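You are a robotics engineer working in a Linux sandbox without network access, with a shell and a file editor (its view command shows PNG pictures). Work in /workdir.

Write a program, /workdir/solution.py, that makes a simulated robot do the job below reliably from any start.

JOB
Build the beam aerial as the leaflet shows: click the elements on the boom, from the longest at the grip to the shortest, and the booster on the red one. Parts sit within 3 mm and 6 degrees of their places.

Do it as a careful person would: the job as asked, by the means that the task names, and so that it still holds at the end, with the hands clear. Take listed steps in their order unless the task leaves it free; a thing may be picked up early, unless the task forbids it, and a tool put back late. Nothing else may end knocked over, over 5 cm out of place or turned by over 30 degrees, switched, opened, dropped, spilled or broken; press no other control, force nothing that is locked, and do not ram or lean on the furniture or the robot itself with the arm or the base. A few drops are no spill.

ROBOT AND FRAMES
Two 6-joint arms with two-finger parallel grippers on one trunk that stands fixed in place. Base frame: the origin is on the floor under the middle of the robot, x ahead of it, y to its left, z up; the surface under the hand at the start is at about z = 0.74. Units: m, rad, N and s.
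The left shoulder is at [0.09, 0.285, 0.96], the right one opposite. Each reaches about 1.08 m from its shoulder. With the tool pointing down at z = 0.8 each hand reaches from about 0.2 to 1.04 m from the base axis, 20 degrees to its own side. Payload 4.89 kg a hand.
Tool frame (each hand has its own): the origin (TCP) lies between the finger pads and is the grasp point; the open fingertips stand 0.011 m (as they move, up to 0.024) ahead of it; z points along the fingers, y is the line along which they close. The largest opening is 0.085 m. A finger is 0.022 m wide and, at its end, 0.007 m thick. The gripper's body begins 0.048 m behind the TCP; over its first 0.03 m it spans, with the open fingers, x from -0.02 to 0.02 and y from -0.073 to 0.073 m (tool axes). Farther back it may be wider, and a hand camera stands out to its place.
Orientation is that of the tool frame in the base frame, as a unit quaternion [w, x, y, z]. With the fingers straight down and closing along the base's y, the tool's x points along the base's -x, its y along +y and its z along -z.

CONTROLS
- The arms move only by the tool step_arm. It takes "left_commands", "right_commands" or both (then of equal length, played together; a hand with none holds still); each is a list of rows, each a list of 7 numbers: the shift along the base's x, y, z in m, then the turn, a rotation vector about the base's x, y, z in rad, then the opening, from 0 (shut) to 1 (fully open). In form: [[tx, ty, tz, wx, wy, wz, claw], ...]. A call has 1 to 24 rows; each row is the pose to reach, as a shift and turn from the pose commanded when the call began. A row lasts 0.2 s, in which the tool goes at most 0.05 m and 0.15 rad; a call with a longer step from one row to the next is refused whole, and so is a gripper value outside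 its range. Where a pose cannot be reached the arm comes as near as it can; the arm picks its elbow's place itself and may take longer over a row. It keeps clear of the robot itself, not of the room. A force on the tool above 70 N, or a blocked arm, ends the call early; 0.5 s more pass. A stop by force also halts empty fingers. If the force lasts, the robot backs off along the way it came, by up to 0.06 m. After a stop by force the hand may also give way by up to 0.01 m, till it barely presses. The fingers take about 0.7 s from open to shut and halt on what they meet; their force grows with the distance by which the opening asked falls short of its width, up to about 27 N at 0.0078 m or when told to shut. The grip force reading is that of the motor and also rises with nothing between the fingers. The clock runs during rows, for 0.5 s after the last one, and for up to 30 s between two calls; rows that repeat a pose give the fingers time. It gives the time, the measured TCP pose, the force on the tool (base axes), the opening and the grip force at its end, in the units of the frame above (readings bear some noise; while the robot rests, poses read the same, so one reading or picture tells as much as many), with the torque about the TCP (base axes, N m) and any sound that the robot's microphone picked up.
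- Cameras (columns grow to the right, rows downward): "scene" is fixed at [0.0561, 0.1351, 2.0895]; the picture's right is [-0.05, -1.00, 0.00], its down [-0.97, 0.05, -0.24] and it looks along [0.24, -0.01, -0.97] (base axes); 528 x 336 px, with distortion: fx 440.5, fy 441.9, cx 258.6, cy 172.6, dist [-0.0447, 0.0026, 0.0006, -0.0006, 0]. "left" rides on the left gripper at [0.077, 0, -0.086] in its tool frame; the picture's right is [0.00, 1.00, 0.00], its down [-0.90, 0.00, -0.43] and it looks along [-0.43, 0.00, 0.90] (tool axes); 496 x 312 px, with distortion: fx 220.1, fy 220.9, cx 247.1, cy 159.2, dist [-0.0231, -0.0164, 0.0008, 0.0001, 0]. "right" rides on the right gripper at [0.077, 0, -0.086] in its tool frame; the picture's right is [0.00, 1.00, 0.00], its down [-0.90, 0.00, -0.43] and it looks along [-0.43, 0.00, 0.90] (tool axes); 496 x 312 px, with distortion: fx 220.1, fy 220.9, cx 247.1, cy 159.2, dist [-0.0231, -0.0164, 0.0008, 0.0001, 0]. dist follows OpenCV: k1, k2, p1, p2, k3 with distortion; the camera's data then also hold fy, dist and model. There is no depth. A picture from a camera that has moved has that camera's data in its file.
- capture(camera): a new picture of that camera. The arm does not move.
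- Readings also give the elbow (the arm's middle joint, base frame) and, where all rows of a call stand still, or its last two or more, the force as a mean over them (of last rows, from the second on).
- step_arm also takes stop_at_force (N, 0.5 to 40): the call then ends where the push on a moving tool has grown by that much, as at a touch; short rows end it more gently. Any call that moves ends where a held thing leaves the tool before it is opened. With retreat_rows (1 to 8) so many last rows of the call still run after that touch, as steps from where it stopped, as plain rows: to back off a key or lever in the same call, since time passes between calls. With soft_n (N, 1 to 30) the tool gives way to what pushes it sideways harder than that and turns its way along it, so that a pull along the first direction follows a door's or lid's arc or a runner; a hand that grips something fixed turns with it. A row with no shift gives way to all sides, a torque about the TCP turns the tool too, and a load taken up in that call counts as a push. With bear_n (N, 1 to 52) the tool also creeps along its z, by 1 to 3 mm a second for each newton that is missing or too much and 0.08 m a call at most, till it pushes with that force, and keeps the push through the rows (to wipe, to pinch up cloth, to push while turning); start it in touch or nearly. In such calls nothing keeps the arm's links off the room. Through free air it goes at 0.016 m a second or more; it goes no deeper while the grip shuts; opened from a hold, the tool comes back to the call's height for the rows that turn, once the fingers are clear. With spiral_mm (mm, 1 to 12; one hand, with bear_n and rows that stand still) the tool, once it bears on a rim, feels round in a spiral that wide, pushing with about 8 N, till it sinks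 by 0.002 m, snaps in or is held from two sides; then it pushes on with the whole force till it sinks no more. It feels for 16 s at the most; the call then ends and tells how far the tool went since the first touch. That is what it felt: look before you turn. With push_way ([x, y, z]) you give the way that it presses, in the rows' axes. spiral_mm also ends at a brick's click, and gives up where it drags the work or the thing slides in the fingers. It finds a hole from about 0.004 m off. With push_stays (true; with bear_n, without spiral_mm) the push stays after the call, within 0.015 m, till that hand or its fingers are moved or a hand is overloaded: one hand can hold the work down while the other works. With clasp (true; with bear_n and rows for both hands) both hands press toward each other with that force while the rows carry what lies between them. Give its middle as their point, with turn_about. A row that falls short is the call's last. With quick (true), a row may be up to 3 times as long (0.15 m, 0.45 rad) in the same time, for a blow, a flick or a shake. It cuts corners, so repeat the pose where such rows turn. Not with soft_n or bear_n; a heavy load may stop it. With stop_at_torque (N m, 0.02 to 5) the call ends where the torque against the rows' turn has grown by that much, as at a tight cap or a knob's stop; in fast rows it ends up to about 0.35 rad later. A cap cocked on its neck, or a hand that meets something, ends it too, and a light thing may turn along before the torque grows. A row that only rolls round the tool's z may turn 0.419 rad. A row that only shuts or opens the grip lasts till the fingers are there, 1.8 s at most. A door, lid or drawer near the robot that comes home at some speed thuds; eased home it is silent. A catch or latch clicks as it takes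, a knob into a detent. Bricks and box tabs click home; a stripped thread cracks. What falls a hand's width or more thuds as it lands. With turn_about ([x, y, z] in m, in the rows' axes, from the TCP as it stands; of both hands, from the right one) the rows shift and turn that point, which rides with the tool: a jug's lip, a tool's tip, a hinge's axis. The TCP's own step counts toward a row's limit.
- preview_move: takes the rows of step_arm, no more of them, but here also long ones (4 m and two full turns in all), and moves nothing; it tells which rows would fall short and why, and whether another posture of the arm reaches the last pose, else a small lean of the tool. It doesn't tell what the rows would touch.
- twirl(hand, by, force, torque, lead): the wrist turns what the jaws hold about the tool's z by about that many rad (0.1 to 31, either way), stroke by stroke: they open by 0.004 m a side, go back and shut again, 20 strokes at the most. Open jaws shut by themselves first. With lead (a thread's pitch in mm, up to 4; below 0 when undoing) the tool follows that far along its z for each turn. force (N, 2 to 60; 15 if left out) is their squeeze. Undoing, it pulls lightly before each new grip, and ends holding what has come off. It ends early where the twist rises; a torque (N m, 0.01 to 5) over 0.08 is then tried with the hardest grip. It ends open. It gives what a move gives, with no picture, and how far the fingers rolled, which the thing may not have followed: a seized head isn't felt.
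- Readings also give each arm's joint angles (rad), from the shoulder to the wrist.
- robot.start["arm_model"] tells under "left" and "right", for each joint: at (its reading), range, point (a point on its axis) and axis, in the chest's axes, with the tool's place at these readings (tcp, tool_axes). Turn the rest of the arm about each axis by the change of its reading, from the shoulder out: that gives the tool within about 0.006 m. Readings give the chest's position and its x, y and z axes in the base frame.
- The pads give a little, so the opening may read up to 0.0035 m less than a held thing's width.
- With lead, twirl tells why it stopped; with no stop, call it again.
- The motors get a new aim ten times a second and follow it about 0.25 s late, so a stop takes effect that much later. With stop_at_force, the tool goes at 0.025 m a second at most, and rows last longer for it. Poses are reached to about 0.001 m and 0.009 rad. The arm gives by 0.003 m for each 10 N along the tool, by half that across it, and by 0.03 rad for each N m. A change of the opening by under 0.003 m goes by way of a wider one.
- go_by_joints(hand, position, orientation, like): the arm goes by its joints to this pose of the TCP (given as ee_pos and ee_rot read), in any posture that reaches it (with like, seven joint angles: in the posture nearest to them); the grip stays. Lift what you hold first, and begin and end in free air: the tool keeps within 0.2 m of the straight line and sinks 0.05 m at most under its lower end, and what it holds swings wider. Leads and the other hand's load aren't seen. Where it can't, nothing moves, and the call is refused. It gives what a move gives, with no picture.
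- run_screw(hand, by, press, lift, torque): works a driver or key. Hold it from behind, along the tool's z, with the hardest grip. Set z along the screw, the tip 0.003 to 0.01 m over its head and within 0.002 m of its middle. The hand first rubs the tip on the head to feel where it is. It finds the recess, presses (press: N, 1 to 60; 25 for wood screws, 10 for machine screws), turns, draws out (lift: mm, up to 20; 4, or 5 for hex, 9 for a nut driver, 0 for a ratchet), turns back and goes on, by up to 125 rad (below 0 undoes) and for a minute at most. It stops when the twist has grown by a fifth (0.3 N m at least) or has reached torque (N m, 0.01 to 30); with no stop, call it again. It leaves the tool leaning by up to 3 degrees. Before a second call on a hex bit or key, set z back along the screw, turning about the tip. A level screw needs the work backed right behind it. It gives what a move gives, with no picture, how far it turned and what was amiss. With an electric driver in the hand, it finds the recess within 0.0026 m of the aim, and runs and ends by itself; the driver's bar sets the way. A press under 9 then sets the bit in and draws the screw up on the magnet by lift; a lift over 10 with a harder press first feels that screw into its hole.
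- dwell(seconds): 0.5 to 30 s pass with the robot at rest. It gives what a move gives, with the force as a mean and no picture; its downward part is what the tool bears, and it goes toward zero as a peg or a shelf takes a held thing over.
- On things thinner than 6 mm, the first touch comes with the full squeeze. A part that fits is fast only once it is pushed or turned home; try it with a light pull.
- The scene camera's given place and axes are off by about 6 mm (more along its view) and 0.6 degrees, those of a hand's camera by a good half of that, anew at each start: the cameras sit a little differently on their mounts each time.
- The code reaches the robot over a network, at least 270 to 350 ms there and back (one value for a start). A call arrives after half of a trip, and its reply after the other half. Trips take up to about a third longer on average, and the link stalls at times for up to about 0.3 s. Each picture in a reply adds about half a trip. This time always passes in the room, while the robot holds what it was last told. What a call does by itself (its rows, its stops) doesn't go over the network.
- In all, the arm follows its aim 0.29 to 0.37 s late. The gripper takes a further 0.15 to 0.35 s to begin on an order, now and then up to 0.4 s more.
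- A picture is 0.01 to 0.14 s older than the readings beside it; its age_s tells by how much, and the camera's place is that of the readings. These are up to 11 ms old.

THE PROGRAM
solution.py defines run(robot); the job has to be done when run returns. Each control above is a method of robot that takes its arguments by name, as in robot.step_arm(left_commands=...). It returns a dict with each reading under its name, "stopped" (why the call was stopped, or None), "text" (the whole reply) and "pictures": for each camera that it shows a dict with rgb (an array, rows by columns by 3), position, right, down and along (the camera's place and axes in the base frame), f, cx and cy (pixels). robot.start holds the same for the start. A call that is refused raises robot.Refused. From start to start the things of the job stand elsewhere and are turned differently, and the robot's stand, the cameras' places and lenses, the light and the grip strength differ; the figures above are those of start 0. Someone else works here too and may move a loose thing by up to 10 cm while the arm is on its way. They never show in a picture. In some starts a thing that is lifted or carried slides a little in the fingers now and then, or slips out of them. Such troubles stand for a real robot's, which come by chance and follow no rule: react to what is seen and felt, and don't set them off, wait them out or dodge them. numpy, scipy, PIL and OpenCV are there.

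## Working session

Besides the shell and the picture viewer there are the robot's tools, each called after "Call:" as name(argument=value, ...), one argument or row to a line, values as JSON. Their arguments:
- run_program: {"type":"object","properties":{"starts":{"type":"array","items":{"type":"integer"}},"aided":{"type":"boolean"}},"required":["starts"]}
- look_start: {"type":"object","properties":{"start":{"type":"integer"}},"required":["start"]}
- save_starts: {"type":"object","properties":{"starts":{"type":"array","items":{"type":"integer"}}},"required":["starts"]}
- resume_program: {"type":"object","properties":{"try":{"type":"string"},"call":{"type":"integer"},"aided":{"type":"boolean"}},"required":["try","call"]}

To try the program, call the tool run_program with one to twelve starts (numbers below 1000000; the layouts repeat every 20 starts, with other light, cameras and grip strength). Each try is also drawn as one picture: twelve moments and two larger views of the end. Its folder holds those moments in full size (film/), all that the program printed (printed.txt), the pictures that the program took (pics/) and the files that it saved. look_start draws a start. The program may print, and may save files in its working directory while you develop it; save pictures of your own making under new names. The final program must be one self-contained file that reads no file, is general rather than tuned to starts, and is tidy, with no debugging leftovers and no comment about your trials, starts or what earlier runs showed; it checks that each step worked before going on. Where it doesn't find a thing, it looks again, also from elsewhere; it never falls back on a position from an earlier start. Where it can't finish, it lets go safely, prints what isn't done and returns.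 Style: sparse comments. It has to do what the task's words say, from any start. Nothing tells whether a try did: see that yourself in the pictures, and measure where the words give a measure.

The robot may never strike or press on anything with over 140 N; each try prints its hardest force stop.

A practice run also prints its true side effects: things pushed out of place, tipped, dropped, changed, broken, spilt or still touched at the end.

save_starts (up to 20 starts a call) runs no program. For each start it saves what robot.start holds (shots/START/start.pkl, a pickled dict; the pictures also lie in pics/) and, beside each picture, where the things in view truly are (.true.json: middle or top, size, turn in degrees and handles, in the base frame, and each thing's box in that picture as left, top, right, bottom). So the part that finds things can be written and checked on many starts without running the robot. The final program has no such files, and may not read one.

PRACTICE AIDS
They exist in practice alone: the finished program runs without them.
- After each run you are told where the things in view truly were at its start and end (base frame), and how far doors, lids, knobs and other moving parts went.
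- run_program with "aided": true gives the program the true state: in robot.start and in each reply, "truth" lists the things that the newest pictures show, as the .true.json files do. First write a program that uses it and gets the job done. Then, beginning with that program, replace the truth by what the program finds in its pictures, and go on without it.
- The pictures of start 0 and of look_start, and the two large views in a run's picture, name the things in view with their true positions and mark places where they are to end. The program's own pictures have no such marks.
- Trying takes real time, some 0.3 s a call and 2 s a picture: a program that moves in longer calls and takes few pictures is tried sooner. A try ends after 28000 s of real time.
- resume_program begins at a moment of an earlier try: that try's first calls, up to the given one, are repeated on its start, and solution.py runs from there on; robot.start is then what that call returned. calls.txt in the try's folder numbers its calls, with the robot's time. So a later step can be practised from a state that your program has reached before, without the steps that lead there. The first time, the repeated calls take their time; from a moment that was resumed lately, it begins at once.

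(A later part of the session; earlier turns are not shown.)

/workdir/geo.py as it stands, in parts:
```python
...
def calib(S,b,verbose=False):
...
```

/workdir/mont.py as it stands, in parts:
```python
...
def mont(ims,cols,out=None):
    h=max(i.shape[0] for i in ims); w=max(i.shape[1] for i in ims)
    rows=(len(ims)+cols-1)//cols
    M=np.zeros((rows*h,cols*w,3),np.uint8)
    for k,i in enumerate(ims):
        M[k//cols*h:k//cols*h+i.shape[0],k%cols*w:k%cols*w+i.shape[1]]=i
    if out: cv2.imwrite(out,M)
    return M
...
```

```bash
cd /workdir && cat fit0.py && cat solution.py && cat mont.py ortho.py
```

```text
from geo import *
import itertools
from mont import mont
MM=1e-3
def unit(v): return v/np.linalg.norm(v,axis=-1,keepdims=True)
def element(L,hx=9,hy=12,hz=15,cz=8,cy=8.5,cx=9,pz=11.3,pr=2.5,rz=7.5,rr=3.2,tr=2.6,tl=10,cyo=None):
    cyo=hy if cyo is None else cyo
    h=L/2
    return [('b',(-hx,-hy,0),(hx,hy,hz)),('b',(-cx,cy,-cz),(cx,cyo,0)),('b',(-cx,-cyo,-cz),(cx,-cy,0)),
      (2,(-pr,-pr,-pz),(pr,pr,0)),(1,(-rr,hy,rz-rr),(rr,h-tl,rz+rr)),(1,(-rr,tl-h,rz-rr),(rr,-hy,rz+rr)),
      (1,(-tr,h-tl,rz-tr),(tr,h,rz+tr)),(1,(-tr,-h,rz-tr),(tr,tl-h,rz+tr))]
def booster(hx=14,hy=19,hz=22,fx=12,fy=17,fz=24,pr=2,pz=9):
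    return [('b',(-hx,-hy,0),(hx,hy,hz)),('b',(-fx,-fy,hz),(fx,fy,fz)),(2,(7-pr,-pr,-pz),(7+pr,pr,0)),(2,(-7-pr,-pr,-pz),(-7+pr,pr,0))]
def outline(shape,eye,n=6):
    P=[];T=[];O=[]
    I=np.eye(3);u=(np.arange(n)+.5)/n
    for kind,lo,hi in shape:
        lo=np.array(lo)*MM;hi=np.array(hi)*MM;c=(lo+hi)/2;h=(hi-lo)/2
        if kind=='b':
            for a in range(3):
                b,d=(a+1)%3,(a+2)%3
                m=n if h[a]>0.005 else 2
                for sb,sd in itertools.product((-1,1),(-1,1)):
                    for t in (np.arange(m)+.5)/m:
                        P.append(c+I[a]*h[a]*(2*t-1)+sb*h[b]*I[b]+sd*h[d]*I[d]);T.append(I[a]);O.append((sb*I[b]+sd*I[d])*.707)
        else:
            ax=I[kind];r=h[(kind+1)%3];s=unit(np.cross(ax,eye-c));w=np.cross(s,ax)
            m=n if h[kind]>0.007 else 3
            for sg in (-1,1):
                for t in (np.arange(m)+.5)/m:
                    P.append(c+ax*h[kind]*(2*t-1)+sg*r*s);T.append(ax);O.append(sg*s)
                for a in (-.5,0,.5,np.pi-.5,np.pi,np.pi+.5):
                    e=np.cos(a)*w+np.sin(a)*s
                    P.append(c+sg*ax*h[kind]+r*e);T.append(np.cross(ax,e));O.append((e+sg*ax)*.707)
    return np.array(P),np.array(T),np.array(O)
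def visible(shape,eye,P,O):
    Q=P+O*0.0005;d=eye-Q;ok=np.ones(len(P),bool)
    for kind,lo,hi in shape:
        lo=np.array(lo)*MM;hi=np.array(hi)*MM
        if kind=='b':
            t=np.stack([(lo-4e-4*0-Q)/d,(hi-Q)/d]);ok&=~((t.min(0).max(1)<t.max(0).min(1))&(t.max(0).min(1)>0))
            ok&=~(np.all((Q>lo-3.6e-4)&(Q<hi+3.6e-4),1)&~np.all((P>=lo-1e-6)&(P<=hi+1e-6),1)|(np.sum((Q>lo)&(Q<hi),1)==2)&np.all((P>=lo-1e-6)&(P<=hi+1e-6),1))
        else:
            c=(lo+hi)/2;r=(hi-lo)[(kind+1)%3]/2;m=np.arange(3)!=kind
            q=(Q-c)[:,m];e=d[:,m];A=(e*e).sum(1);B=(q*e).sum(1);D=B*B-A*((q*q).sum(1)-r*r);s=np.sqrt(np.maximum(D,0))
            t=np.stack([(lo[kind]-Q[:,kind])/d[:,kind],(hi[kind]-Q[:,kind])/d[:,kind]])
            t0=np.maximum((-B-s)/A,t.min(0));t1=np.minimum((-B+s)/A,t.max(0));ok&=~((D>0)&(t0<t1)&(t1>0))
    return ok
def measure(cam,shape,R,p,W):
    eye=R.T@(cam.c-p);P,T,O=outline(shape,eye);idx=np.nonzero(visible(shape,eye,P,O))[0]
    X=P[idx]@R.T+p;uv=cam.proj(X);t=cam.proj(X+T[idx]@R.T*1e-4)-uv;ln=np.linalg.norm(t,axis=1);n=np.c_[t[:,1],-t[:,0]]/ln[:,None]
    ds=np.arange(-W,W+.01,.25)
    g=(uv[:,None]+n[:,None]*ds[None,:,None]).astype(np.float32)
    if not hasattr(cam,'gx'):
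        im=np.log(cam.rgb.astype(np.float32)+10);cam.gx=cv2.Scharr(im,-1,1,0)/32;cam.gy=cv2.Scharr(im,-1,0,1)/32
    G=cv2.remap(cam.gx,g[...,0],g[...,1],cv2.INTER_CUBIC)*n[:,None,0:1]+cv2.remap(cam.gy,g[...,0],g[...,1],cv2.INTER_CUBIC)*n[:,None,1:2]
    G=np.linalg.norm(G,axis=2);k=(G*np.exp(-ds**2/(2*(W*.7)**2))).argmax(1)
    for _ in range(4):
        k=np.clip(k,1,len(ds)-2);i=np.arange(len(k));k=k+np.stack([G[i,k-1],G[i,k],G[i,k+1]]).argmax(0)-1
    w=np.minimum(G[i,k]/0.12,1)*((k>0)&(k<len(ds)-1))*(ln>0.03)
    return idx,uv+n*ds[k][:,None],n,w,np.minimum(G[:,len(ds)//2],0.2).mean()
def resid(cam,shape,R,p,m):
    idx,tg,n,w,_=m;P=outline(shape,R.T@(cam.c-p))[0][idx]
    return ((cam.proj(P@R.T+p)-tg)*n).sum(1)*w
def fit(cams,shape,R,p,Ws=(5,4,3,2,2,1.5)):
    for W in Ws:
        M=[measure(c,shape,R,p,W) for c in cams];Ps=[outline(shape,R.T@(c.c-p))[0][m[0]] for c,m in zip(cams,M)]
        f=lambda x:np.concatenate([((c.proj(P@(Rot.from_rotvec(x[3:]).as_matrix()@R).T+p+x[:3])-m[1])*m[2]).sum(1)*m[3] for c,m,P in zip(cams,M,Ps)]+[x*[300,300,300,5,5,5]])
        x=least_squares(f,np.zeros(6),loss='cauchy',f_scale=W/4,x_scale=[1e-3]*3+[3e-2]*3,max_nfev=8).x
        R=Rot.from_rotvec(x[3:]).as_matrix()@R;p=p+x[:3]
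    return R,p,np.mean([m[4] for m in M])
def draw(cam,shape,R,p,half=45,s=4):
    c=p+R[:,2]*0.005;uv=cam.proj(c);M=np.array([[-s,0,s*half+s*uv[0]],[0,-s,s*half+s*uv[1]]])
    im=cv2.warpAffine(np.ascontiguousarray(cam.rgb[:,:,::-1]),M,(2*half*s,2*half*s),flags=cv2.INTER_CUBIC)
    eye=R.T@(cam.c-p);P,T,O=outline(shape,eye,10);v=visible(shape,eye,P,O)
    for q in cam.proj(P[v]@R.T+p)@M[:,:2].T+M[:,2]: cv2.circle(im,tuple((q*16).astype(int)),16,(255,255,0),-1,cv2.LINE_AA,4)
    return im
def E(z,y=0,x=0): return Rot.from_euler('ZXY',[z,x,y],degrees=True).as_matrix()
import numpy as np, pickle, cv2
from scipy.spatial.transform import Rotation as Rot
def qR(q): return Rot.from_quat([q[1],q[2],q[3],q[0]]).as_matrix()
DOWN=np.array([[-1,0,0],[0,1,0],[0,0,-1.]])
def Rz(a): return Rot.from_rotvec([0,0,a]).as_matrix()
def Ry(a): return Rot.from_rotvec([0,a,0]).as_matrix()
def Rx(a): return Rot.from_rotvec([a,0,0]).as_matrix()
class Arm:
    def __init__(s,robot,h):
        s.r=robot;s.h=h;s.last=robot.start
        s.p=np.array(robot.start[h+'_ee_pos']);s.R=qR(robot.start[h+'_ee_rot']);s.g=1.
    def go(s,p=None,R=None,g=None,step=0.04,**kw):
        p=s.p if p is None else np.array(p,float);R=s.R if R is None else R;g=s.g if g is None else g
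        d=p-s.p;w=Rot.from_matrix(R@s.R.T).as_rotvec()
        n=int(max(1,np.ceil(np.linalg.norm(d)/step),np.ceil(np.linalg.norm(w)/0.14)))
        k=0
        while k<n:
            m=min(23,n-k)
            rows=[[*(d*(i+1)/n),*(w*(i+1)/n),g] for i in range(m)]
            rows.append(rows[-1])
            s.last=s.r.step_arm(**{s.h+'_commands':rows},**kw);k+=m
        s.p=p;s.R=R;s.g=g
        if s.last['stopped']: print('STOPPED',s.last['stopped'])
        return s.last
    def camlook(s,target,dist,R):
        a=R@np.array([-0.43,0,0.903]);c=np.array(target)-a*dist
        return c-R@np.array([0.077,0,-0.086])
def run(robot):
    L=Arm(robot,'left');Rr=Arm(robot,'right')
    shots=[]
    T={t['name']:t for t in robot.start['truth']}
    def shot(name,c='left'):
        r=robot.capture(camera=c)
        for t in r['truth']: T.setdefault(t['name'],t)
        if 'reach' in L.last['text']: print(name,[l for l in L.last['text'].split('\n') if 'reach' in l])
        shots.append((name,r['pictures'][c],None,L.last['left_ee_pos'],L.last['left_ee_rot']))
    Rr.go([0.5,-0.45,1.12])
    L.go([0.47,0.16,1.15],Ry(0.15)@DOWN);shot('high')
    b=np.array(T['aerial boom']['centre'])
    for dx,dy,z,yaw,tilt in [(-0.12,0.15,0.93,0,0.2),(-0.12,-0.02,0.93,0,0.2),(-0.12,-0.19,0.93,0,0.2),(-0.12,-0.12,0.86,1.3,0.0),(-0.1,0.1,0.86,-1.3,0.0),(-0.04,0.0,0.86,0,-0.35),(-0.2,0.14,0.93,0,0.2),(-0.2,-0.16,0.93,0,0.2)]:
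        L.go([b[0]+dx,b[1]+dy,z],Rz(yaw)@Ry(tilt)@DOWN);shot('survey')
    names=[n for n in T if 'element' in n or 'booster' in n]
    names.sort(key=lambda n:T[n]['centre'][1])
    for n in names:
        c=np.array(T[n]['centre'])
        for dx,dy in ((0.045,-0.06),(0.045,0.06),(0.0,0.0)):
            L.go([c[0]+dx,c[1]+dy,0.825],DOWN);shot(n)
    pickle.dump((shots,T),open('shots.pkl','wb'))
import cv2,numpy as np,sys
def mont(ims,cols,out=None):
    h=max(i.shape[0] for i in ims); w=max(i.shape[1] for i in ims)
    rows=(len(ims)+cols-1)//cols
    M=np.zeros((rows*h,cols*w,3),np.uint8)
    for k,i in enumerate(ims):
        M[k//cols*h:k//cols*h+i.shape[0],k%cols*w:k%cols*w+i.shape[1]]=i
    if out: cv2.imwrite(out,M)
    return M
if __name__=='__main__':
    out=sys.argv[1]; cols=int(sys.argv[2]); s=float(sys.argv[3])
    ims=[]
    for f in sys.argv[4:]:
        a=cv2.imread(f); a=cv2.resize(a,None,fx=s,fy=s,interpolation=cv2.INTER_CUBIC)
        cv2.putText(a,'/'.join(f.split('/')[-3:])[-32:],(4,14),0,0.45,(0,255,255),1)
        ims.append(a)
    mont(ims,cols,out)
from geo import *
from mont import mont
def ortho(cam,z,x0,x1,y0,y1,res=0.0005):
    X,Y=np.meshgrid(np.arange(x1,x0,-res),np.arange(y1,y0,-res),indexing='ij')
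    uv=cam.proj(np.stack([X,Y,np.full_like(X,z)],-1)).astype(np.float32)
    return cv2.remap(np.ascontiguousarray(cam.rgb[:,:,::-1]),uv[...,0],uv[...,1],cv2.INTER_CUBIC)
if __name__=='__main__':
    S,T=pickle.load(open('runs/006_start31/shots.pkl','rb'));d=np.load('d31.npy');b=T['aerial boom']['centre']
    ims=[]
    for k,z,xa,xb in [(2,0.746,-0.21,-0.11),(2,0.761,-0.18,-0.14),(2,0.746,-0.05,0.05),(6,0.746,-0.05,0.05),(6,0.778,-0.03,0.03)]:
        im=ortho(Cam(S[k][1],d),z,b[0]+xa,b[0]+xb,b[1]-0.26,b[1]+0.25,1/3000)
        for y in range(-250,251,50):
            u=int((250-y)*3);cv2.line(im,(u,0),(u,10),(0,255,255));cv2.putText(im,str(y),(u+2,20),0,0.4,(0,255,255))
        for x in range(int(round(xa*1000)),int(round(xb*1000))+1,10):
            v=int((xb*1000-x)*3);cv2.line(im,(0,v),(60,v),(0,255,255));cv2.putText(im,str(x),(2,v-2),0,0.4,(0,255,255))
        ims.append(im)
    w=min(i.shape[1] for i in ims);cv2.imwrite('v/a.png',np.vstack([i[:,:w] for i in ims]))
```

View /workdir/start0/pics/000_scene.png

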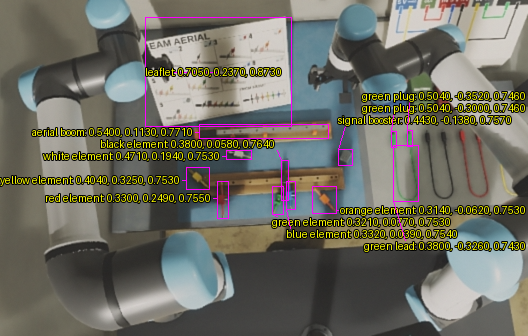

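```bash
cd /workdir && cat > ds.py <<'E'
import pickle,glob,numpy as np
DS={int(f.split('start')[1].split('/')[0]):f for f in sorted(glob.glob('runs/006_start*/shots.pkl')+glob.glob('runs/008_start*/shots.pkl'))}
def load(s): return pickle.load(open(DS[s],'rb'))
E
python -c "
from ds import *
from mont import mont
import cv2
print(sorted(DS))
mont([load(s)[0][0][1]['rgb'][::-1,::-1,::-1] for s in sorted(DS)[:12]],3,'v/a.png')
S,T=load(27)
mont([s[1]['rgb'][::-1,::-1,::-1] for s in S[1:13]],3,'v/b.png')
"
```

```text
[20, 24, 25, 26, 27, 28, 30, 31, 32, 34, 35, 38, 39]
```

View /workdir/v/a.png

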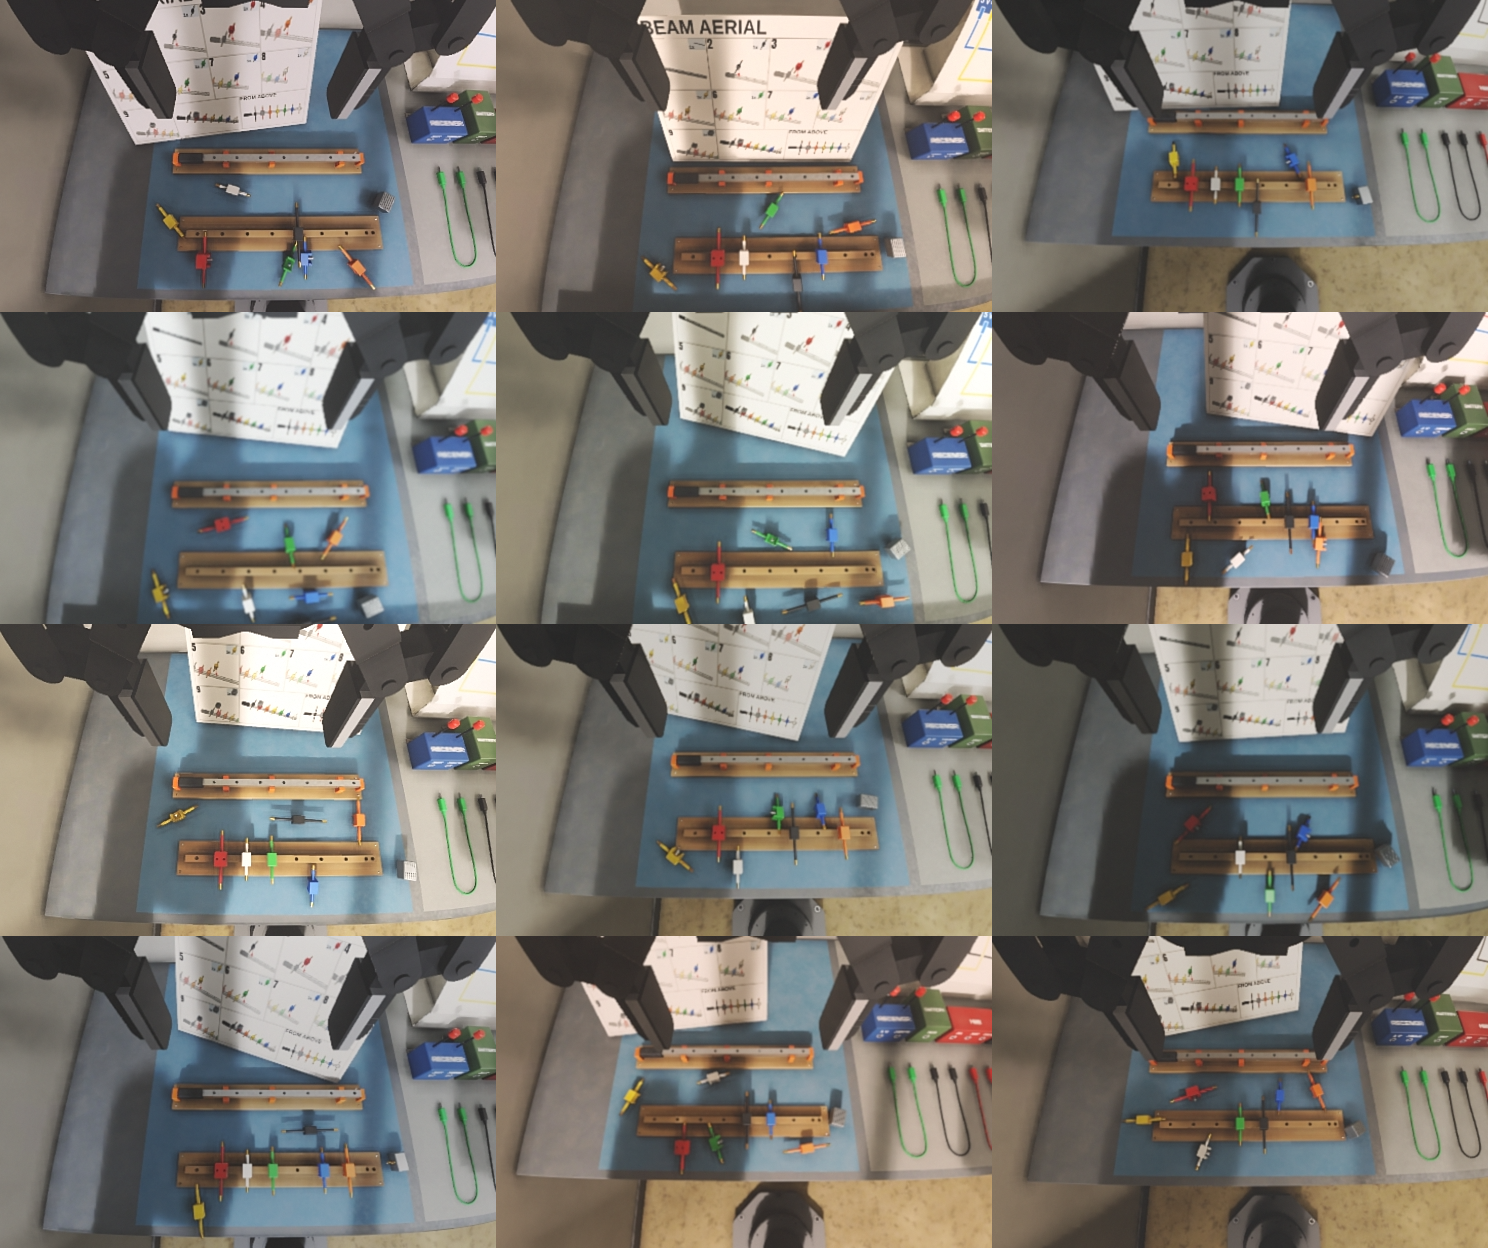

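View /workdir/v/b.png

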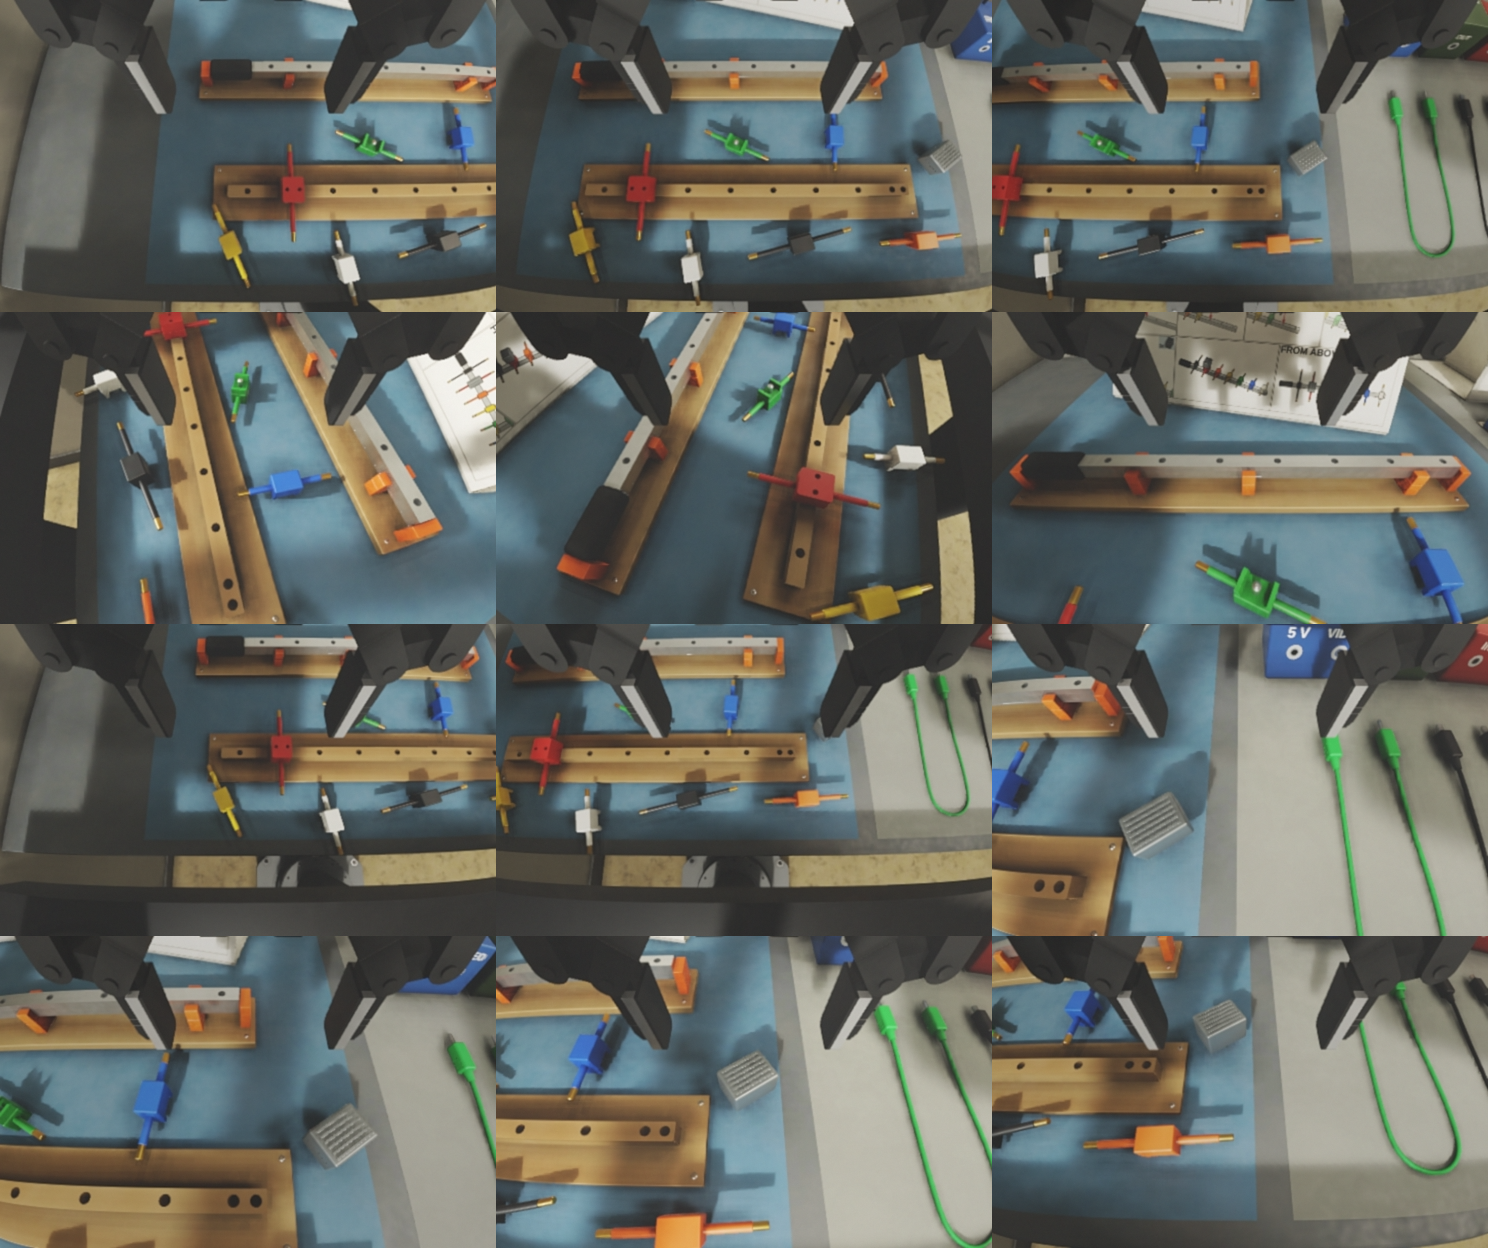

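```bash
cd /workdir && cat > mkcal.py <<'E'
from geo import *
from ds import *
out={}
for s in sorted(DS):
    S,T=load(s);b=T['aerial boom']['centre']
    out[s]=calib(S[1:9],b);print(s,np.round(out[s]*1000,1),b)
pickle.dump(out,open('cal.pkl','wb'))
E
time python mkcal.py; python -c "
from ds import *
S,T=load(27)
print(S[0][1].keys(), [s[0] for s in S])
for n,t in T.items(): print(t)
" | cut -c1-330
```

```text
20 [ 2.   2.1 -0.4  0.6 -3.8  1.8] [0.54, 0.113, 0.771]
24 [ 0.1 -2.8 -3.8  0.8 -1.   6.6] [0.49, 0.113, 0.771]
25 [-0.3  1.2 -2.2 -1.3 -5.1 -2.6] [0.64, 0.163, 0.771]
26 [ 0.1  0.5 -1.  -4.5 -0.5  4. ] [0.49, 0.113, 0.771]
27 [ 0.8 -1.6 -3.2 -4.   2.4 -0.6] [0.49, 0.113, 0.771]
28 [-1.6  1.6  2.6 -4.4  4.1  1.6] [0.59, 0.113, 0.771]
30 [-0.7  2.9 -0.2 -2.9 -0.5 -5.9] [0.54, 0.113, 0.771]
31 [ 1.2 -0.1  4.4 -0.6 -0.1 -1.5] [0.59, 0.113, 0.771]
32 [-3.  -3.7 -1.  -5.5  8.9  1.2] [0.54, 0.113, 0.771]
34 [ 1.2 -0.4  3.8 -2.7 -3.3 -3. ] [0.54, 0.113, 0.771]
35 [ 0.2 -1.9 -4.9 -0.8  6.8 -0.6] [0.64, 0.213, 0.771]
38 [-1.   3.7 -3.5 -7.3  2.2  3.3] [0.64, 0.163, 0.771]
39 [ 4.5  0.  -6.7 -1.3  3.2  2.4] [0.64, 0.163, 0.771]
dict_keys(['position', 'right', 'down', 'along', 'f', 'cx', 'cy', 'fy', 'dist', 'model', 'age_s', 'rgb']) ['high', 'survey', 'survey', 'survey', 'survey', 'survey', 'survey', 'survey', 'survey', 'signal booster', 'signal booster', 'signal booster', 'orange element', 'orange element', 'orange element', 'blue element', 'blue eleme
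{'name': 'black element', 'centre': [0.269, 0.027, 0.753], 'size': [0.018, 0.126, 0.027], 'yaw': 14.0, 'tilt': 0, 'foot_top_z': [0.74, 0.767]}
{'name': 'red element', 'centre': [0.33, 0.214, 0.766], 'size': [0.024, 0.114, 0.031], 'yaw': -90.0, 'tilt': 0, 'foot_top_z': [0.751, 0.782]}
{'name': 'orange element', 'centre': [0.27, -0.121, 0.753], 'size': [0.018, 0.106, 0.027], 'yaw': 4.0, 'tilt': 0, 'foot_top_z': [0.74, 0.767]}
{'name': 'yellow element', 'centre': [0.269, 0.286, 0.753], 'size': [0.018, 0.1, 0.027], 'yaw': 116.0, 'tilt': 0, 'foot_top_z': [0.74, 0.767]}
{'name': 'green element', 'centre': [0.39, 0.104, 0.753], 'size': [0.018, 0.094, 0.027], 'yaw': -25.0, 'tilt': 180, 'foot_top_z': [0.74, 0.767]}
{'name': 'blue element', 'centre': [0.399, -0.025, 0.753], 'size': [0.018, 0.088, 0.027], 'yaw': -94.0, 'tilt': 0, 'foot_top_z': [0.74, 0.767]}
{'name': 'white element', 'centre': [0.243, 0.153, 0.753], 'size': [0.018, 0.082, 0.027], 'yaw': 102.0, 'tilt': 0, 'foot_top_z': [0.74, 0.767]}
{'name': 'signal booster', 'centre': [0.37, -0.161, 0.757], 'size': [0.028, 0.038, 0.033], 'yaw': -147.0, 'tilt': 0, 'foot_top_z': [0.74, 0.773]}
{'name': 'aerial boom', 'centre': [0.49, 0.113, 0.771], 'size': [0.406, 0.022, 0.022], 'yaw': -90.0, 'tilt': 0, 'foot_top_z': [0.76, 0.782]}
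{'name': 'leaflet', 'centre': [0.725, 0.099, 0.873], 'size': [0.42, 0.193, 0.265], 'yaw': -104.0, 'tilt': 0, 'foot_top_z': [0.74, 1.005]}
{'name': 'green plug', 'centre': [0.454, -0.352, 0.746], 'size': [0.012, 0.012, 0.044], 'yaw': -90.0, 'tilt': 90, 'foot_top_z': [0.74, 0.752]}
{'name': 'green lead', 'centre': [0.33, -0.326, 0.743], 'corners': [[0.257, -0.306, 0.742], [0.257, -0.346, 0.742], [0.424, -0.352, 0.746], [0.424, -0.3, 0.746]], 'top_z': 0.746}
{'name': 'black plug', 'centre': [0.452, -0.412, 0.746], 'size': [0.012, 0.012, 0.04], 'yaw': -90.0, 'tilt': 90, 'foot_top_z': [0.74, 0.752]}
{'name': 'wiring chart', 'centre': [0.779, -0.49, 0.903], 'size': [0.42, 0.193, 0.325], 'yaw': -90.0, 'tilt': 0, 'foot_top_z': [0.74, 1.065]}
{'name': 'black lead', 'centre': [0.33, -0.438, 0.743], 'corners': [[0.257, -0.418, 0.742], [0.257, -0.458, 0.742], [0.424, -0.464, 0.746], [0.424, -0.412, 0.746]], 'top_z': 0.746}
real	0m45.206s
user	1m13.701s
sys	0m0.440s
```

```bash
cd /workdir && cat > p1.py <<'E'
import itertools
import cv2
import numpy as np
from scipy.spatial.transform import Rotation
X, Y, Z = EYE = np.eye(3)
def unit(v):
    return v / np.maximum(np.linalg.norm(v, axis=-1, keepdims=True), 1e-9)
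def dot(a, b):
    return np.einsum('...i,...i', a, b)
def cross(a, b):
    return a[..., [1, 2, 0]] * b[..., [2, 0, 1]] - a[..., [2, 0, 1]] * b[..., [1, 2, 0]]
def turn(vector):
    return cv2.Rodrigues(np.asarray(vector, float))[0]
def spin(yaw, pitch=0, roll=0):
    return turn(Z * np.radians(yaw)) @ turn(X * np.radians(pitch)) @ turn(Y * np.radians(roll))

def ray_spans(start, way, lo, hi):
    inv = (1 / np.where(abs(way) < 1e-9, 1e-9, way))[:, None]
    a, b = (lo - start[:, None]) * inv, (hi - start[:, None]) * inv
    return np.minimum(a, b).max(2), np.maximum(a, b).min(2)

class Shape:
    def __init__(self, boxes, pins):
        self.lo = np.array([b[0] for b in boxes] + [np.minimum(a, b) - .75 * r * (np.array(a) == b) for a, b, r, _ in pins], float)
        self.hi = np.array([b[1] for b in boxes] + [np.maximum(a, b) + .75 * r * (np.array(a) == b) for a, b, r, _ in pins], float)
        self.boxes, self.pins = boxes, pins
        rows = []
        for lo, hi, paint in boxes:
            mid, half = np.add(hi, lo) / 2, np.subtract(hi, lo) / 2 - .8
            for i, s, t in itertools.product(range(3), (-1, 1), (-1, 1)):
                a, b, n = s * EYE[i - 1], t * EYE[i - 2], int(half[i] / 2 + .8)
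                for u in (np.arange(n) + .5) / n * 2 - 1:
                    core = mid + (a + b + u * EYE[i]) * half
                    if not (self.holds(core + 1.5 * a) or self.holds(core + 1.5 * b)):
                        rows.append((core, EYE[i], a, b, .8, 0, paint, 2 * half[i] / n))
        for a, b, r, paint in pins:
            way = np.subtract(b, a); length = np.linalg.norm(way); n = int(length / 6 + 1.4)
            for u, side in itertools.product((np.arange(n) + .5) / n, (-1, 1)):
                rows.append((a + u * way, side * way / length, 0 * X, 0 * X, r, 1, paint, length / n))
            if not self.holds(b + way / length):
                rows.append((b, way / length, 0 * X, 0 * X, r, 2, paint, 2 * r))
        self.core, self.along, self.face_a, self.face_b, self.radius, self.kind, self.paint, self.length = map(np.array, zip(*rows))
    def holds(self, point):
        return ((point > self.lo) & (point < self.hi)).all(1).any()
    def edges(self, eye):
        v = unit(eye - self.core)
        a, b, slant = dot(self.face_a, v), dot(self.face_b, v), dot(self.along, v)
        corner = self.face_a + self.face_b
        out = unit(cross(self.along, v))
        out[dot(out, corner) < 0] *= -1
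        cap = self.kind == 2
        out[cap] = unit(self.along - slant[:, None] * v)[cap]
        crease = np.minimum(a, b) > .15
        at = self.core + self.radius[:, None] * np.where(crease[:, None], corner * .707, out * np.where(cap, abs(slant), 1)[:, None])
        probe = at + np.where(crease[:, None], corner * .6, out * 1.0)
        near, far = ray_spans(probe, v, self.lo, self.hi)
        hit = near < far
        shown = ~(hit & (far > 0)).any(1) & ((self.kind > 0) | crease | ((a > 0) != (b > 0)))
        size = self.length * np.where(cap, 1, np.sqrt(1 - np.minimum(slant ** 2, 1)))
        return at[shown], out[shown], (crease | hit.any(1))[shown], self.paint[shown], size[shown]

NAMES = ['black', 'red', 'orange', 'yellow', 'green', 'blue', 'white', 'booster']
LENGTH = dict(zip(NAMES, (126, 114, 106, 100, 94, 88, 82)))
def make_shape(name):
    if name == 'booster':
        return Shape([((-14, -19, 0), (14, 19, 22), 0), ((-12.3, -17.2, 20), (12.3, 17.2, 24), 0)],
                     [((x, 0, 0), (x, 0, -9), 2, 1) for x in (-7, 7)])
    x, y, z = (12, 14, 21) if name == 'red' else (9, 13, 17)
    h = LENGTH[name] / 2
    boxes = [((-x, -y, 0), (x, y, z), 0), ((-8.3, 8.4, -6), (8.3, 13, 1), 0), ((-8.3, -13, -6), (8.3, -8.4, 1), 0)]
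    pins = [((0, 0, 0), (0, 0, -10), 2.4, 2)]
    for s in (-1, 1):
        pins += [((0, s * y, 8), (0, s * (h - 10), 8), 3, 0), ((0, s * (h - 10), 8), (0, s * h, 8), 2.4, 1)]
    return Shape(boxes, pins)
SHAPES = {n: make_shape(n) for n in NAMES}

FINGER = np.array([(0,0),(0,0)])
class View:
    def __init__(self, pic, mount=np.zeros(6)):
        self.pic = pic
        self.rgb = cv2.GaussianBlur(pic['rgb'].astype(np.float32), (0, 0), .6)
        u, _, vt = np.linalg.svd(np.array([pic['right'], pic['down'], pic['along']]).T)
        self.R = u @ vt @ turn(mount[3:])
        self.eye = np.array(pic['position']) * 1000 + u @ vt @ mount[:3]
        self.f = pic['f']
        m = np.ones(self.rgb.shape[:2], np.uint8)
        m[:3] = m[-3:] = m[:, :3] = m[:, -3:] = 0
        self.free = m
    def project(self, points):
        q = (points - self.eye) @ self.R
        depth = np.maximum(q[..., 2], 1e-3)
        x, y = q[..., 0] / depth, q[..., 1] / depth
        r = np.minimum(x * x + y * y, 2.6)
        k1, k2, p1, p2, k3 = self.pic['dist']
        g = 1 + r * (k1 + r * (k2 + r * k3))
        return np.stack([(x * g + 2 * p1 * x * y * (r < 2.6) + p2 * (r + 2 * x * x) * (r < 2.6)) * self.f + self.pic['cx'],
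                         (y * g + (p1 * (r + 2 * y * y) + 2 * p2 * x * y) * (r < 2.6)) * self.pic['fy'] + self.pic['cy']], -1)
def sample(image, uv, border=0):
    flat = np.clip(uv, -9, 9999).astype(np.float32).reshape(-1, uv.shape[-2], 2)
    got = cv2.remap(image, flat, None, cv2.INTER_LINEAR, borderValue=border)
    return got.reshape(uv.shape[:-1] + image.shape[2:])

def measure(view, shape, R, p, reach):
    at, out, inner, paint, size = shape.edges((view.eye - p) @ R)
    at, out = at @ R.T, out @ R.T
    uv = view.project(at + p)
    ok = sample(view.free, uv) > 0
    if not ok.any(): return None
    at, out, uv, inner, paint, size = at[ok], out[ok], uv[ok], inner[ok], paint[ok], size[ok]
    step = view.project(at + p + out) - uv
    scale = np.linalg.norm(step, axis=1)
    d = np.arange(-reach - 1, reach + 1.1, .5)
    line = sample(view.rgb, uv[:, None] + (step / scale[:, None])[:, None] * d[:, None])
    g = np.linalg.norm(line[:, 2:] - line[:, :-2], axis=2)
    d = d[2:-2]
    left, mid, right = g[:, :-2], g[:, 1:-1], g[:, 2:]
    peak = (mid >= left) & (mid > right)
    shift = d + .25 * (left - right) / np.minimum(left - 2 * mid + right, -1e-3)
    worth = mid / (mid + 8) * peak
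    k = (worth * np.exp(-(shift / reach) ** 2)).argmax(1); i = np.arange(len(k))
    shift, worth = shift[i, k] * peak[i, k], worth[i, k]
    return np.c_[out, cross(at, out)] * scale[:, None], shift, worth, size, inner
def refine(views, shape, R, p, reaches=(5, 4, 3, 2, 2)):
    for reach in reaches:
        got = [m for m in (measure(v, shape, R, p, reach) for v in views) if m]
        if not got: return R, p, 0
        J, shift, worth, size, inner = map(np.concatenate, zip(*got))
        x = np.zeros(6)
        for _ in range(4):
            w = worth * size / 4 / (1 + ((shift - J @ x) / (reach / 4)) ** 2)
            x = np.linalg.solve(J.T @ (J * w[:, None]) + np.diag([.3] * 3 + [60] * 3), J.T @ (w * shift))
        R, p = turn(x[3:]) @ R, p + x[:3]
    return R, p, float((size * (worth * np.exp(-((shift - J @ x) / .8) ** 2) - .2)).sum() / len(views))
E
cat > dv.py <<'E'
from ds import *
from mont import mont
import cv2
CAL=pickle.load(open('cal.pkl','rb'))
def mount(s): return CAL[s]*[1e3,1e3,1e3,1,1,1]
def tname(n): return 'signal booster' if n=='booster' else n+' element'
def draw(view,shape,R,p,half=50,s=2.5,label=None,dots=True):
    uv=view.project(p+R[:,2]*6);M=np.array([[-s,0,s*half+s*uv[0]],[0,-s,s*half+s*uv[1]]])
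    im=cv2.warpAffine(np.ascontiguousarray(view.pic['rgb'][:,:,::-1]),M,(int(2*half*s),)*2,flags=cv2.INTER_CUBIC)
    at,out,inner=shape.edges((view.eye-p)@R)[:3]
    if dots:
      for q,i in zip(view.project(at@R.T+p)@M[:,:2].T+M[:,2],inner): cv2.circle(im,tuple(int(c) for c in np.clip(q*16,-1e6,1e6)),12,(255,0,255) if i else (255,255,0),-1,cv2.LINE_AA,4)
    if label: cv2.putText(im,label,(2,12),0,0.4,(255,255,255))
    return im
def ypr(R):
    from scipy.spatial.transform import Rotation
    return Rotation.from_matrix(R).as_euler('ZXY',degrees=True)
E
python -c "
from ds import *
import cv2
A=[]
for s in DS:
    S,T=load(s);A+=[x[1]['rgb'].mean(2)/np.percentile(x[1]['rgb'].mean(2),75) for x in S]
A=np.array(A);m=np.percentile(A,85,axis=0)
im=cv2.resize(np.clip(m*200,0,255).astype(np.uint8),None,fx=2.5,fy=2.5)
im=cv2.cvtColor(im,cv2.COLOR_GRAY2BGR)
for x in range(0,496,25): cv2.putText(im,str(x),(int(x*2.5),400),0,.4,(0,0,255));cv2.line(im,(int(x*2.5),400),(int(x*2.5),780),(0,255,255))
for y in range(175,312,25): cv2.putText(im,str(y),(0,int(y*2.5)),0,.4,(0,0,255));cv2.line(im,(0,int(y*2.5)),(1240,int(y*2.5)),(0,255,255))
cv2.imwrite('v/a.png',im[380:])
"
```

```text
(no output)
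```

View /workdir/v/a.png

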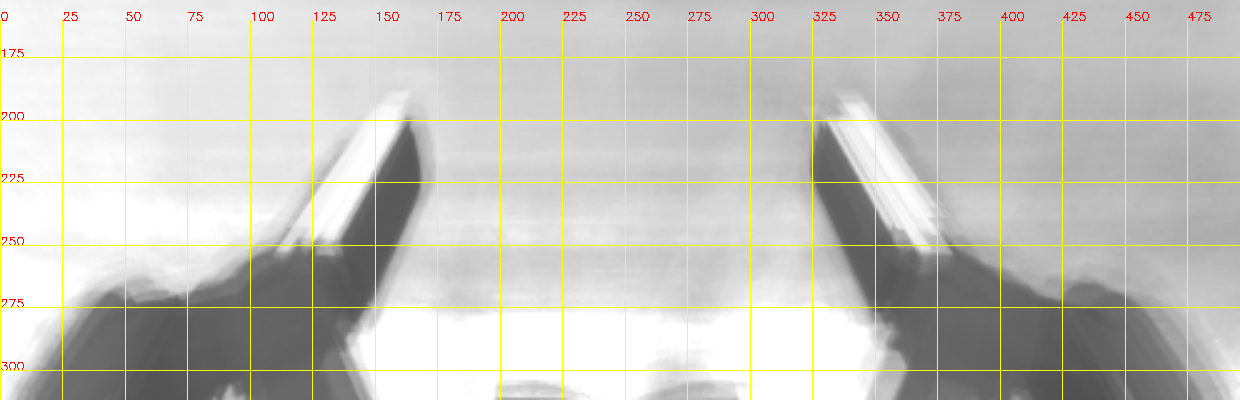

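```bash
cd /workdir && python - <<'E'
s=open('p1.py').read()
s=s.replace("FINGER = np.array([(0,0),(0,0)])","FINGER = np.array([(250, 290), (217, 255), (157, 250), (97, 183), (77, 183), (68, 215), (87, 285), (87, 298), (0, 298), (0, 312), (250, 312)])")
s=s.replace("        self.free = m\n","        for side in (-1, 1):\n            cv2.fillPoly(m, [(FINGER * (side, 1) + (pic['cx'], 0)).astype(np.int32)], 0)\n        self.free = m\n")
open('p1.py','w').write(s)
E
cat > lab.py <<'E'
import os;os.environ['OMP_NUM_THREADS']=os.environ['OPENBLAS_NUM_THREADS']='1'
from p1 import *
from dv import *
import time
cv2.setNumThreads(1)
def job(s):
    S,T=load(s);V=[View(x[1],mount(s)) for x in S];out={}
    for n in NAMES:
        t=T[tname(n)];c=np.array(t['centre'])*1000;sh=SHAPES[n]
        vs=[v for v,x in zip(V,S) if x[0]==tname(n)]
        sv=[v for v in V[1:9] if sample(v.free,v.project(c[None]))[0]]
        sv.sort(key=lambda v:np.linalg.norm(v.eye-c));vs=sv[:3]+([] if (s,n) in MOVED else vs)
        mid=(sh.lo.min(0)+sh.hi.max(0))/2;res=[]
        yaws=[t['yaw']] if t['tilt'] in (0,180) else [t['yaw']+a for a in range(0,180,12)]
        for yaw in yaws:
            for roll in ((0,180) if len(yaws)==1 else (0,90,-90,180) if t['tilt']>40 else (0,)):
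                for pitch in ((0,) if len(yaws)==1 else (0,-17,17)):
                    R=spin(yaw,pitch,roll);res.append(refine(vs,sh,R,c-R@mid,(5,3,2)))
        res.sort(key=lambda r:-r[2]);res=[refine(vs,sh,r[0],r[1]) for r in res[:6]];res.sort(key=lambda r:-r[2])
        R,p,sc=res[0];out[n]=(R,p)
        print(s,n,np.round(ypr(R)),np.round(p+R@mid-c,1),round(sc),'tilt',t['tilt'],round(np.degrees(np.arccos(R[2,2]))),flush=True)
    return out
MOVED={(24,'booster'),(25,'booster'),(28,'booster'),(35,'booster'),(39,'booster'),(38,'yellow')}
if __name__=='__main__':
    from multiprocessing import Pool
    r=Pool(2).map(job,sorted(DS),1);pickle.dump(dict(zip(sorted(DS),r)),open('lab.pkl','wb'))
E
time python lab.py | sort -n | paste - - | column -t -s$'\t'
```

```text
bash: column: command not found

real	1m41.923s
user	3m5.118s
sys	0m0.994s
```

```bash
cd /workdir && cat > labv.py <<'E'
from lab import *
import sys
L=pickle.load(open('lab.pkl','rb'));ims=[]
for s in sorted(DS):
    S,T=load(s)
    for n in NAMES:
        R,p=L[s][n];sh=SHAPES[n];t=T[tname(n)];mid=(sh.lo.min(0)+sh.hi.max(0))/2
        e=p+R@mid-np.array(t['centre'])*1000;ti=np.degrees(np.arccos(R[2,2]))
        if np.abs(e).max()>1.3 or abs(ti-t['tilt'])>4: print(s,n,np.round(ypr(R)),np.round(e,1),t['tilt'],round(ti))
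        if t['tilt'] not in(0,) and len(ims)<48:
            k=[i for i,x in enumerate(S) if x[0]==tname(n)][1]
            ims.append(draw(View(S[k][1],mount(s)),sh,R,p,62,1.6,f'{s} {n} {np.round(ypr(R)).astype(int)}'))
mont(ims,8,'v/a.png')
E
python labv.py
```

```text
24 black [ 96. -10.  14.] [ 0.9  0.2 -1.3] 17 17
24 yellow [-39.   0. -96.] [ 0.4 -1.3  0.2] 90 96
24 booster [93. -1. -5.] [ 1.   0.3 -1.6] 0 5
25 blue [112.   0. -99.] [-1.7  1.6 -0.1] 90 99
25 booster [101.   1. -89.] [-0.3 -1.4 -1.2] 90 89
26 black [12. -0. -4.] [ 0.1  0.7 -0.7] 0 4
26 yellow [115.  -0.  97.] [-0.  -0.4 -0.9] 90 97
26 green [96. 17. -3.] [-0.3  0.5 -1.4] 18 18
26 white [106. -19.   0.] [-0.6  0.5 -1.5] 19 19
28 black [-90.   0.  -3.] [ 0.5  0.  -1.3] 0 3
28 orange [-94.  14. -98.] [ 0.3 -0.1 -0.5] 91 97
28 green [-82. -17.  -4.] [ 0.5  0.2 -1.5] 18 18
28 blue [-95.   0.  -1.] [-0.2  0.1 -1.3] 0 1
28 booster [56. -0. -2.] [ 0.2 -0.5 -2.7] 0 2
30 black [-3.  0. -1.] [ 0.   0.6 -1.8] 0 1
30 red [-90.   0.  -1.] [ 0.3  0.4 -1.8] 0 1
30 orange [84. -0. -0.] [-0.   0.3 -1.6] 0 0
30 green [-90.   0.  -0.] [ 0.1  0.4 -2. ] 0 1
30 blue [-91.  20.   0.] [ 0.5  0.5 -2.7] 19 20
30 white [-90.   0.  -1.] [ 0.1  0.4 -2. ] 0 1
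30 booster [83. -1. -5.] [ 0.6  0.9 -1.5] 0 5
31 yellow [144.  -0. 114.] [-0.   0.4 -0. ] 107 114
31 green [-91. -15. 104.] [-0.1  1.5  0.4] 99 104
32 red [-133.   -0.  -96.] [-1.  -0.5  0.1] 90 96
34 booster [ 97.  -1. -91.] [ 0.4 -0.3 -1.5] 90 91
35 black [-90.   0.   0.] [ 0.3 -0.2 -1.9] 0 0
35 yellow [-115.    0.    1.] [ 0.6 -0.2 -1.7] 0 1
35 green [109. -14. 105.] [ 0.3 -0.8 -0.8] 100 105
35 blue [-90.   1.  -1.] [ 0.4 -0.4 -1.8] 0 1
35 booster [-105.    1.    5.] [ 1.3  0.5 -1.7] 0 5
38 red [19. -0. 96.] [-0.6  0.4 -0. ] 90 96
38 white [70.  0. 95.] [-0.4 -0.7 -0. ] 90 95
39 yellow [74. -0. 96.] [-0.1 -1.4 -0.1] 90 96
39 green [151.  -0. -94.] [-0.3 -0.3 -0.2] 90 94
```

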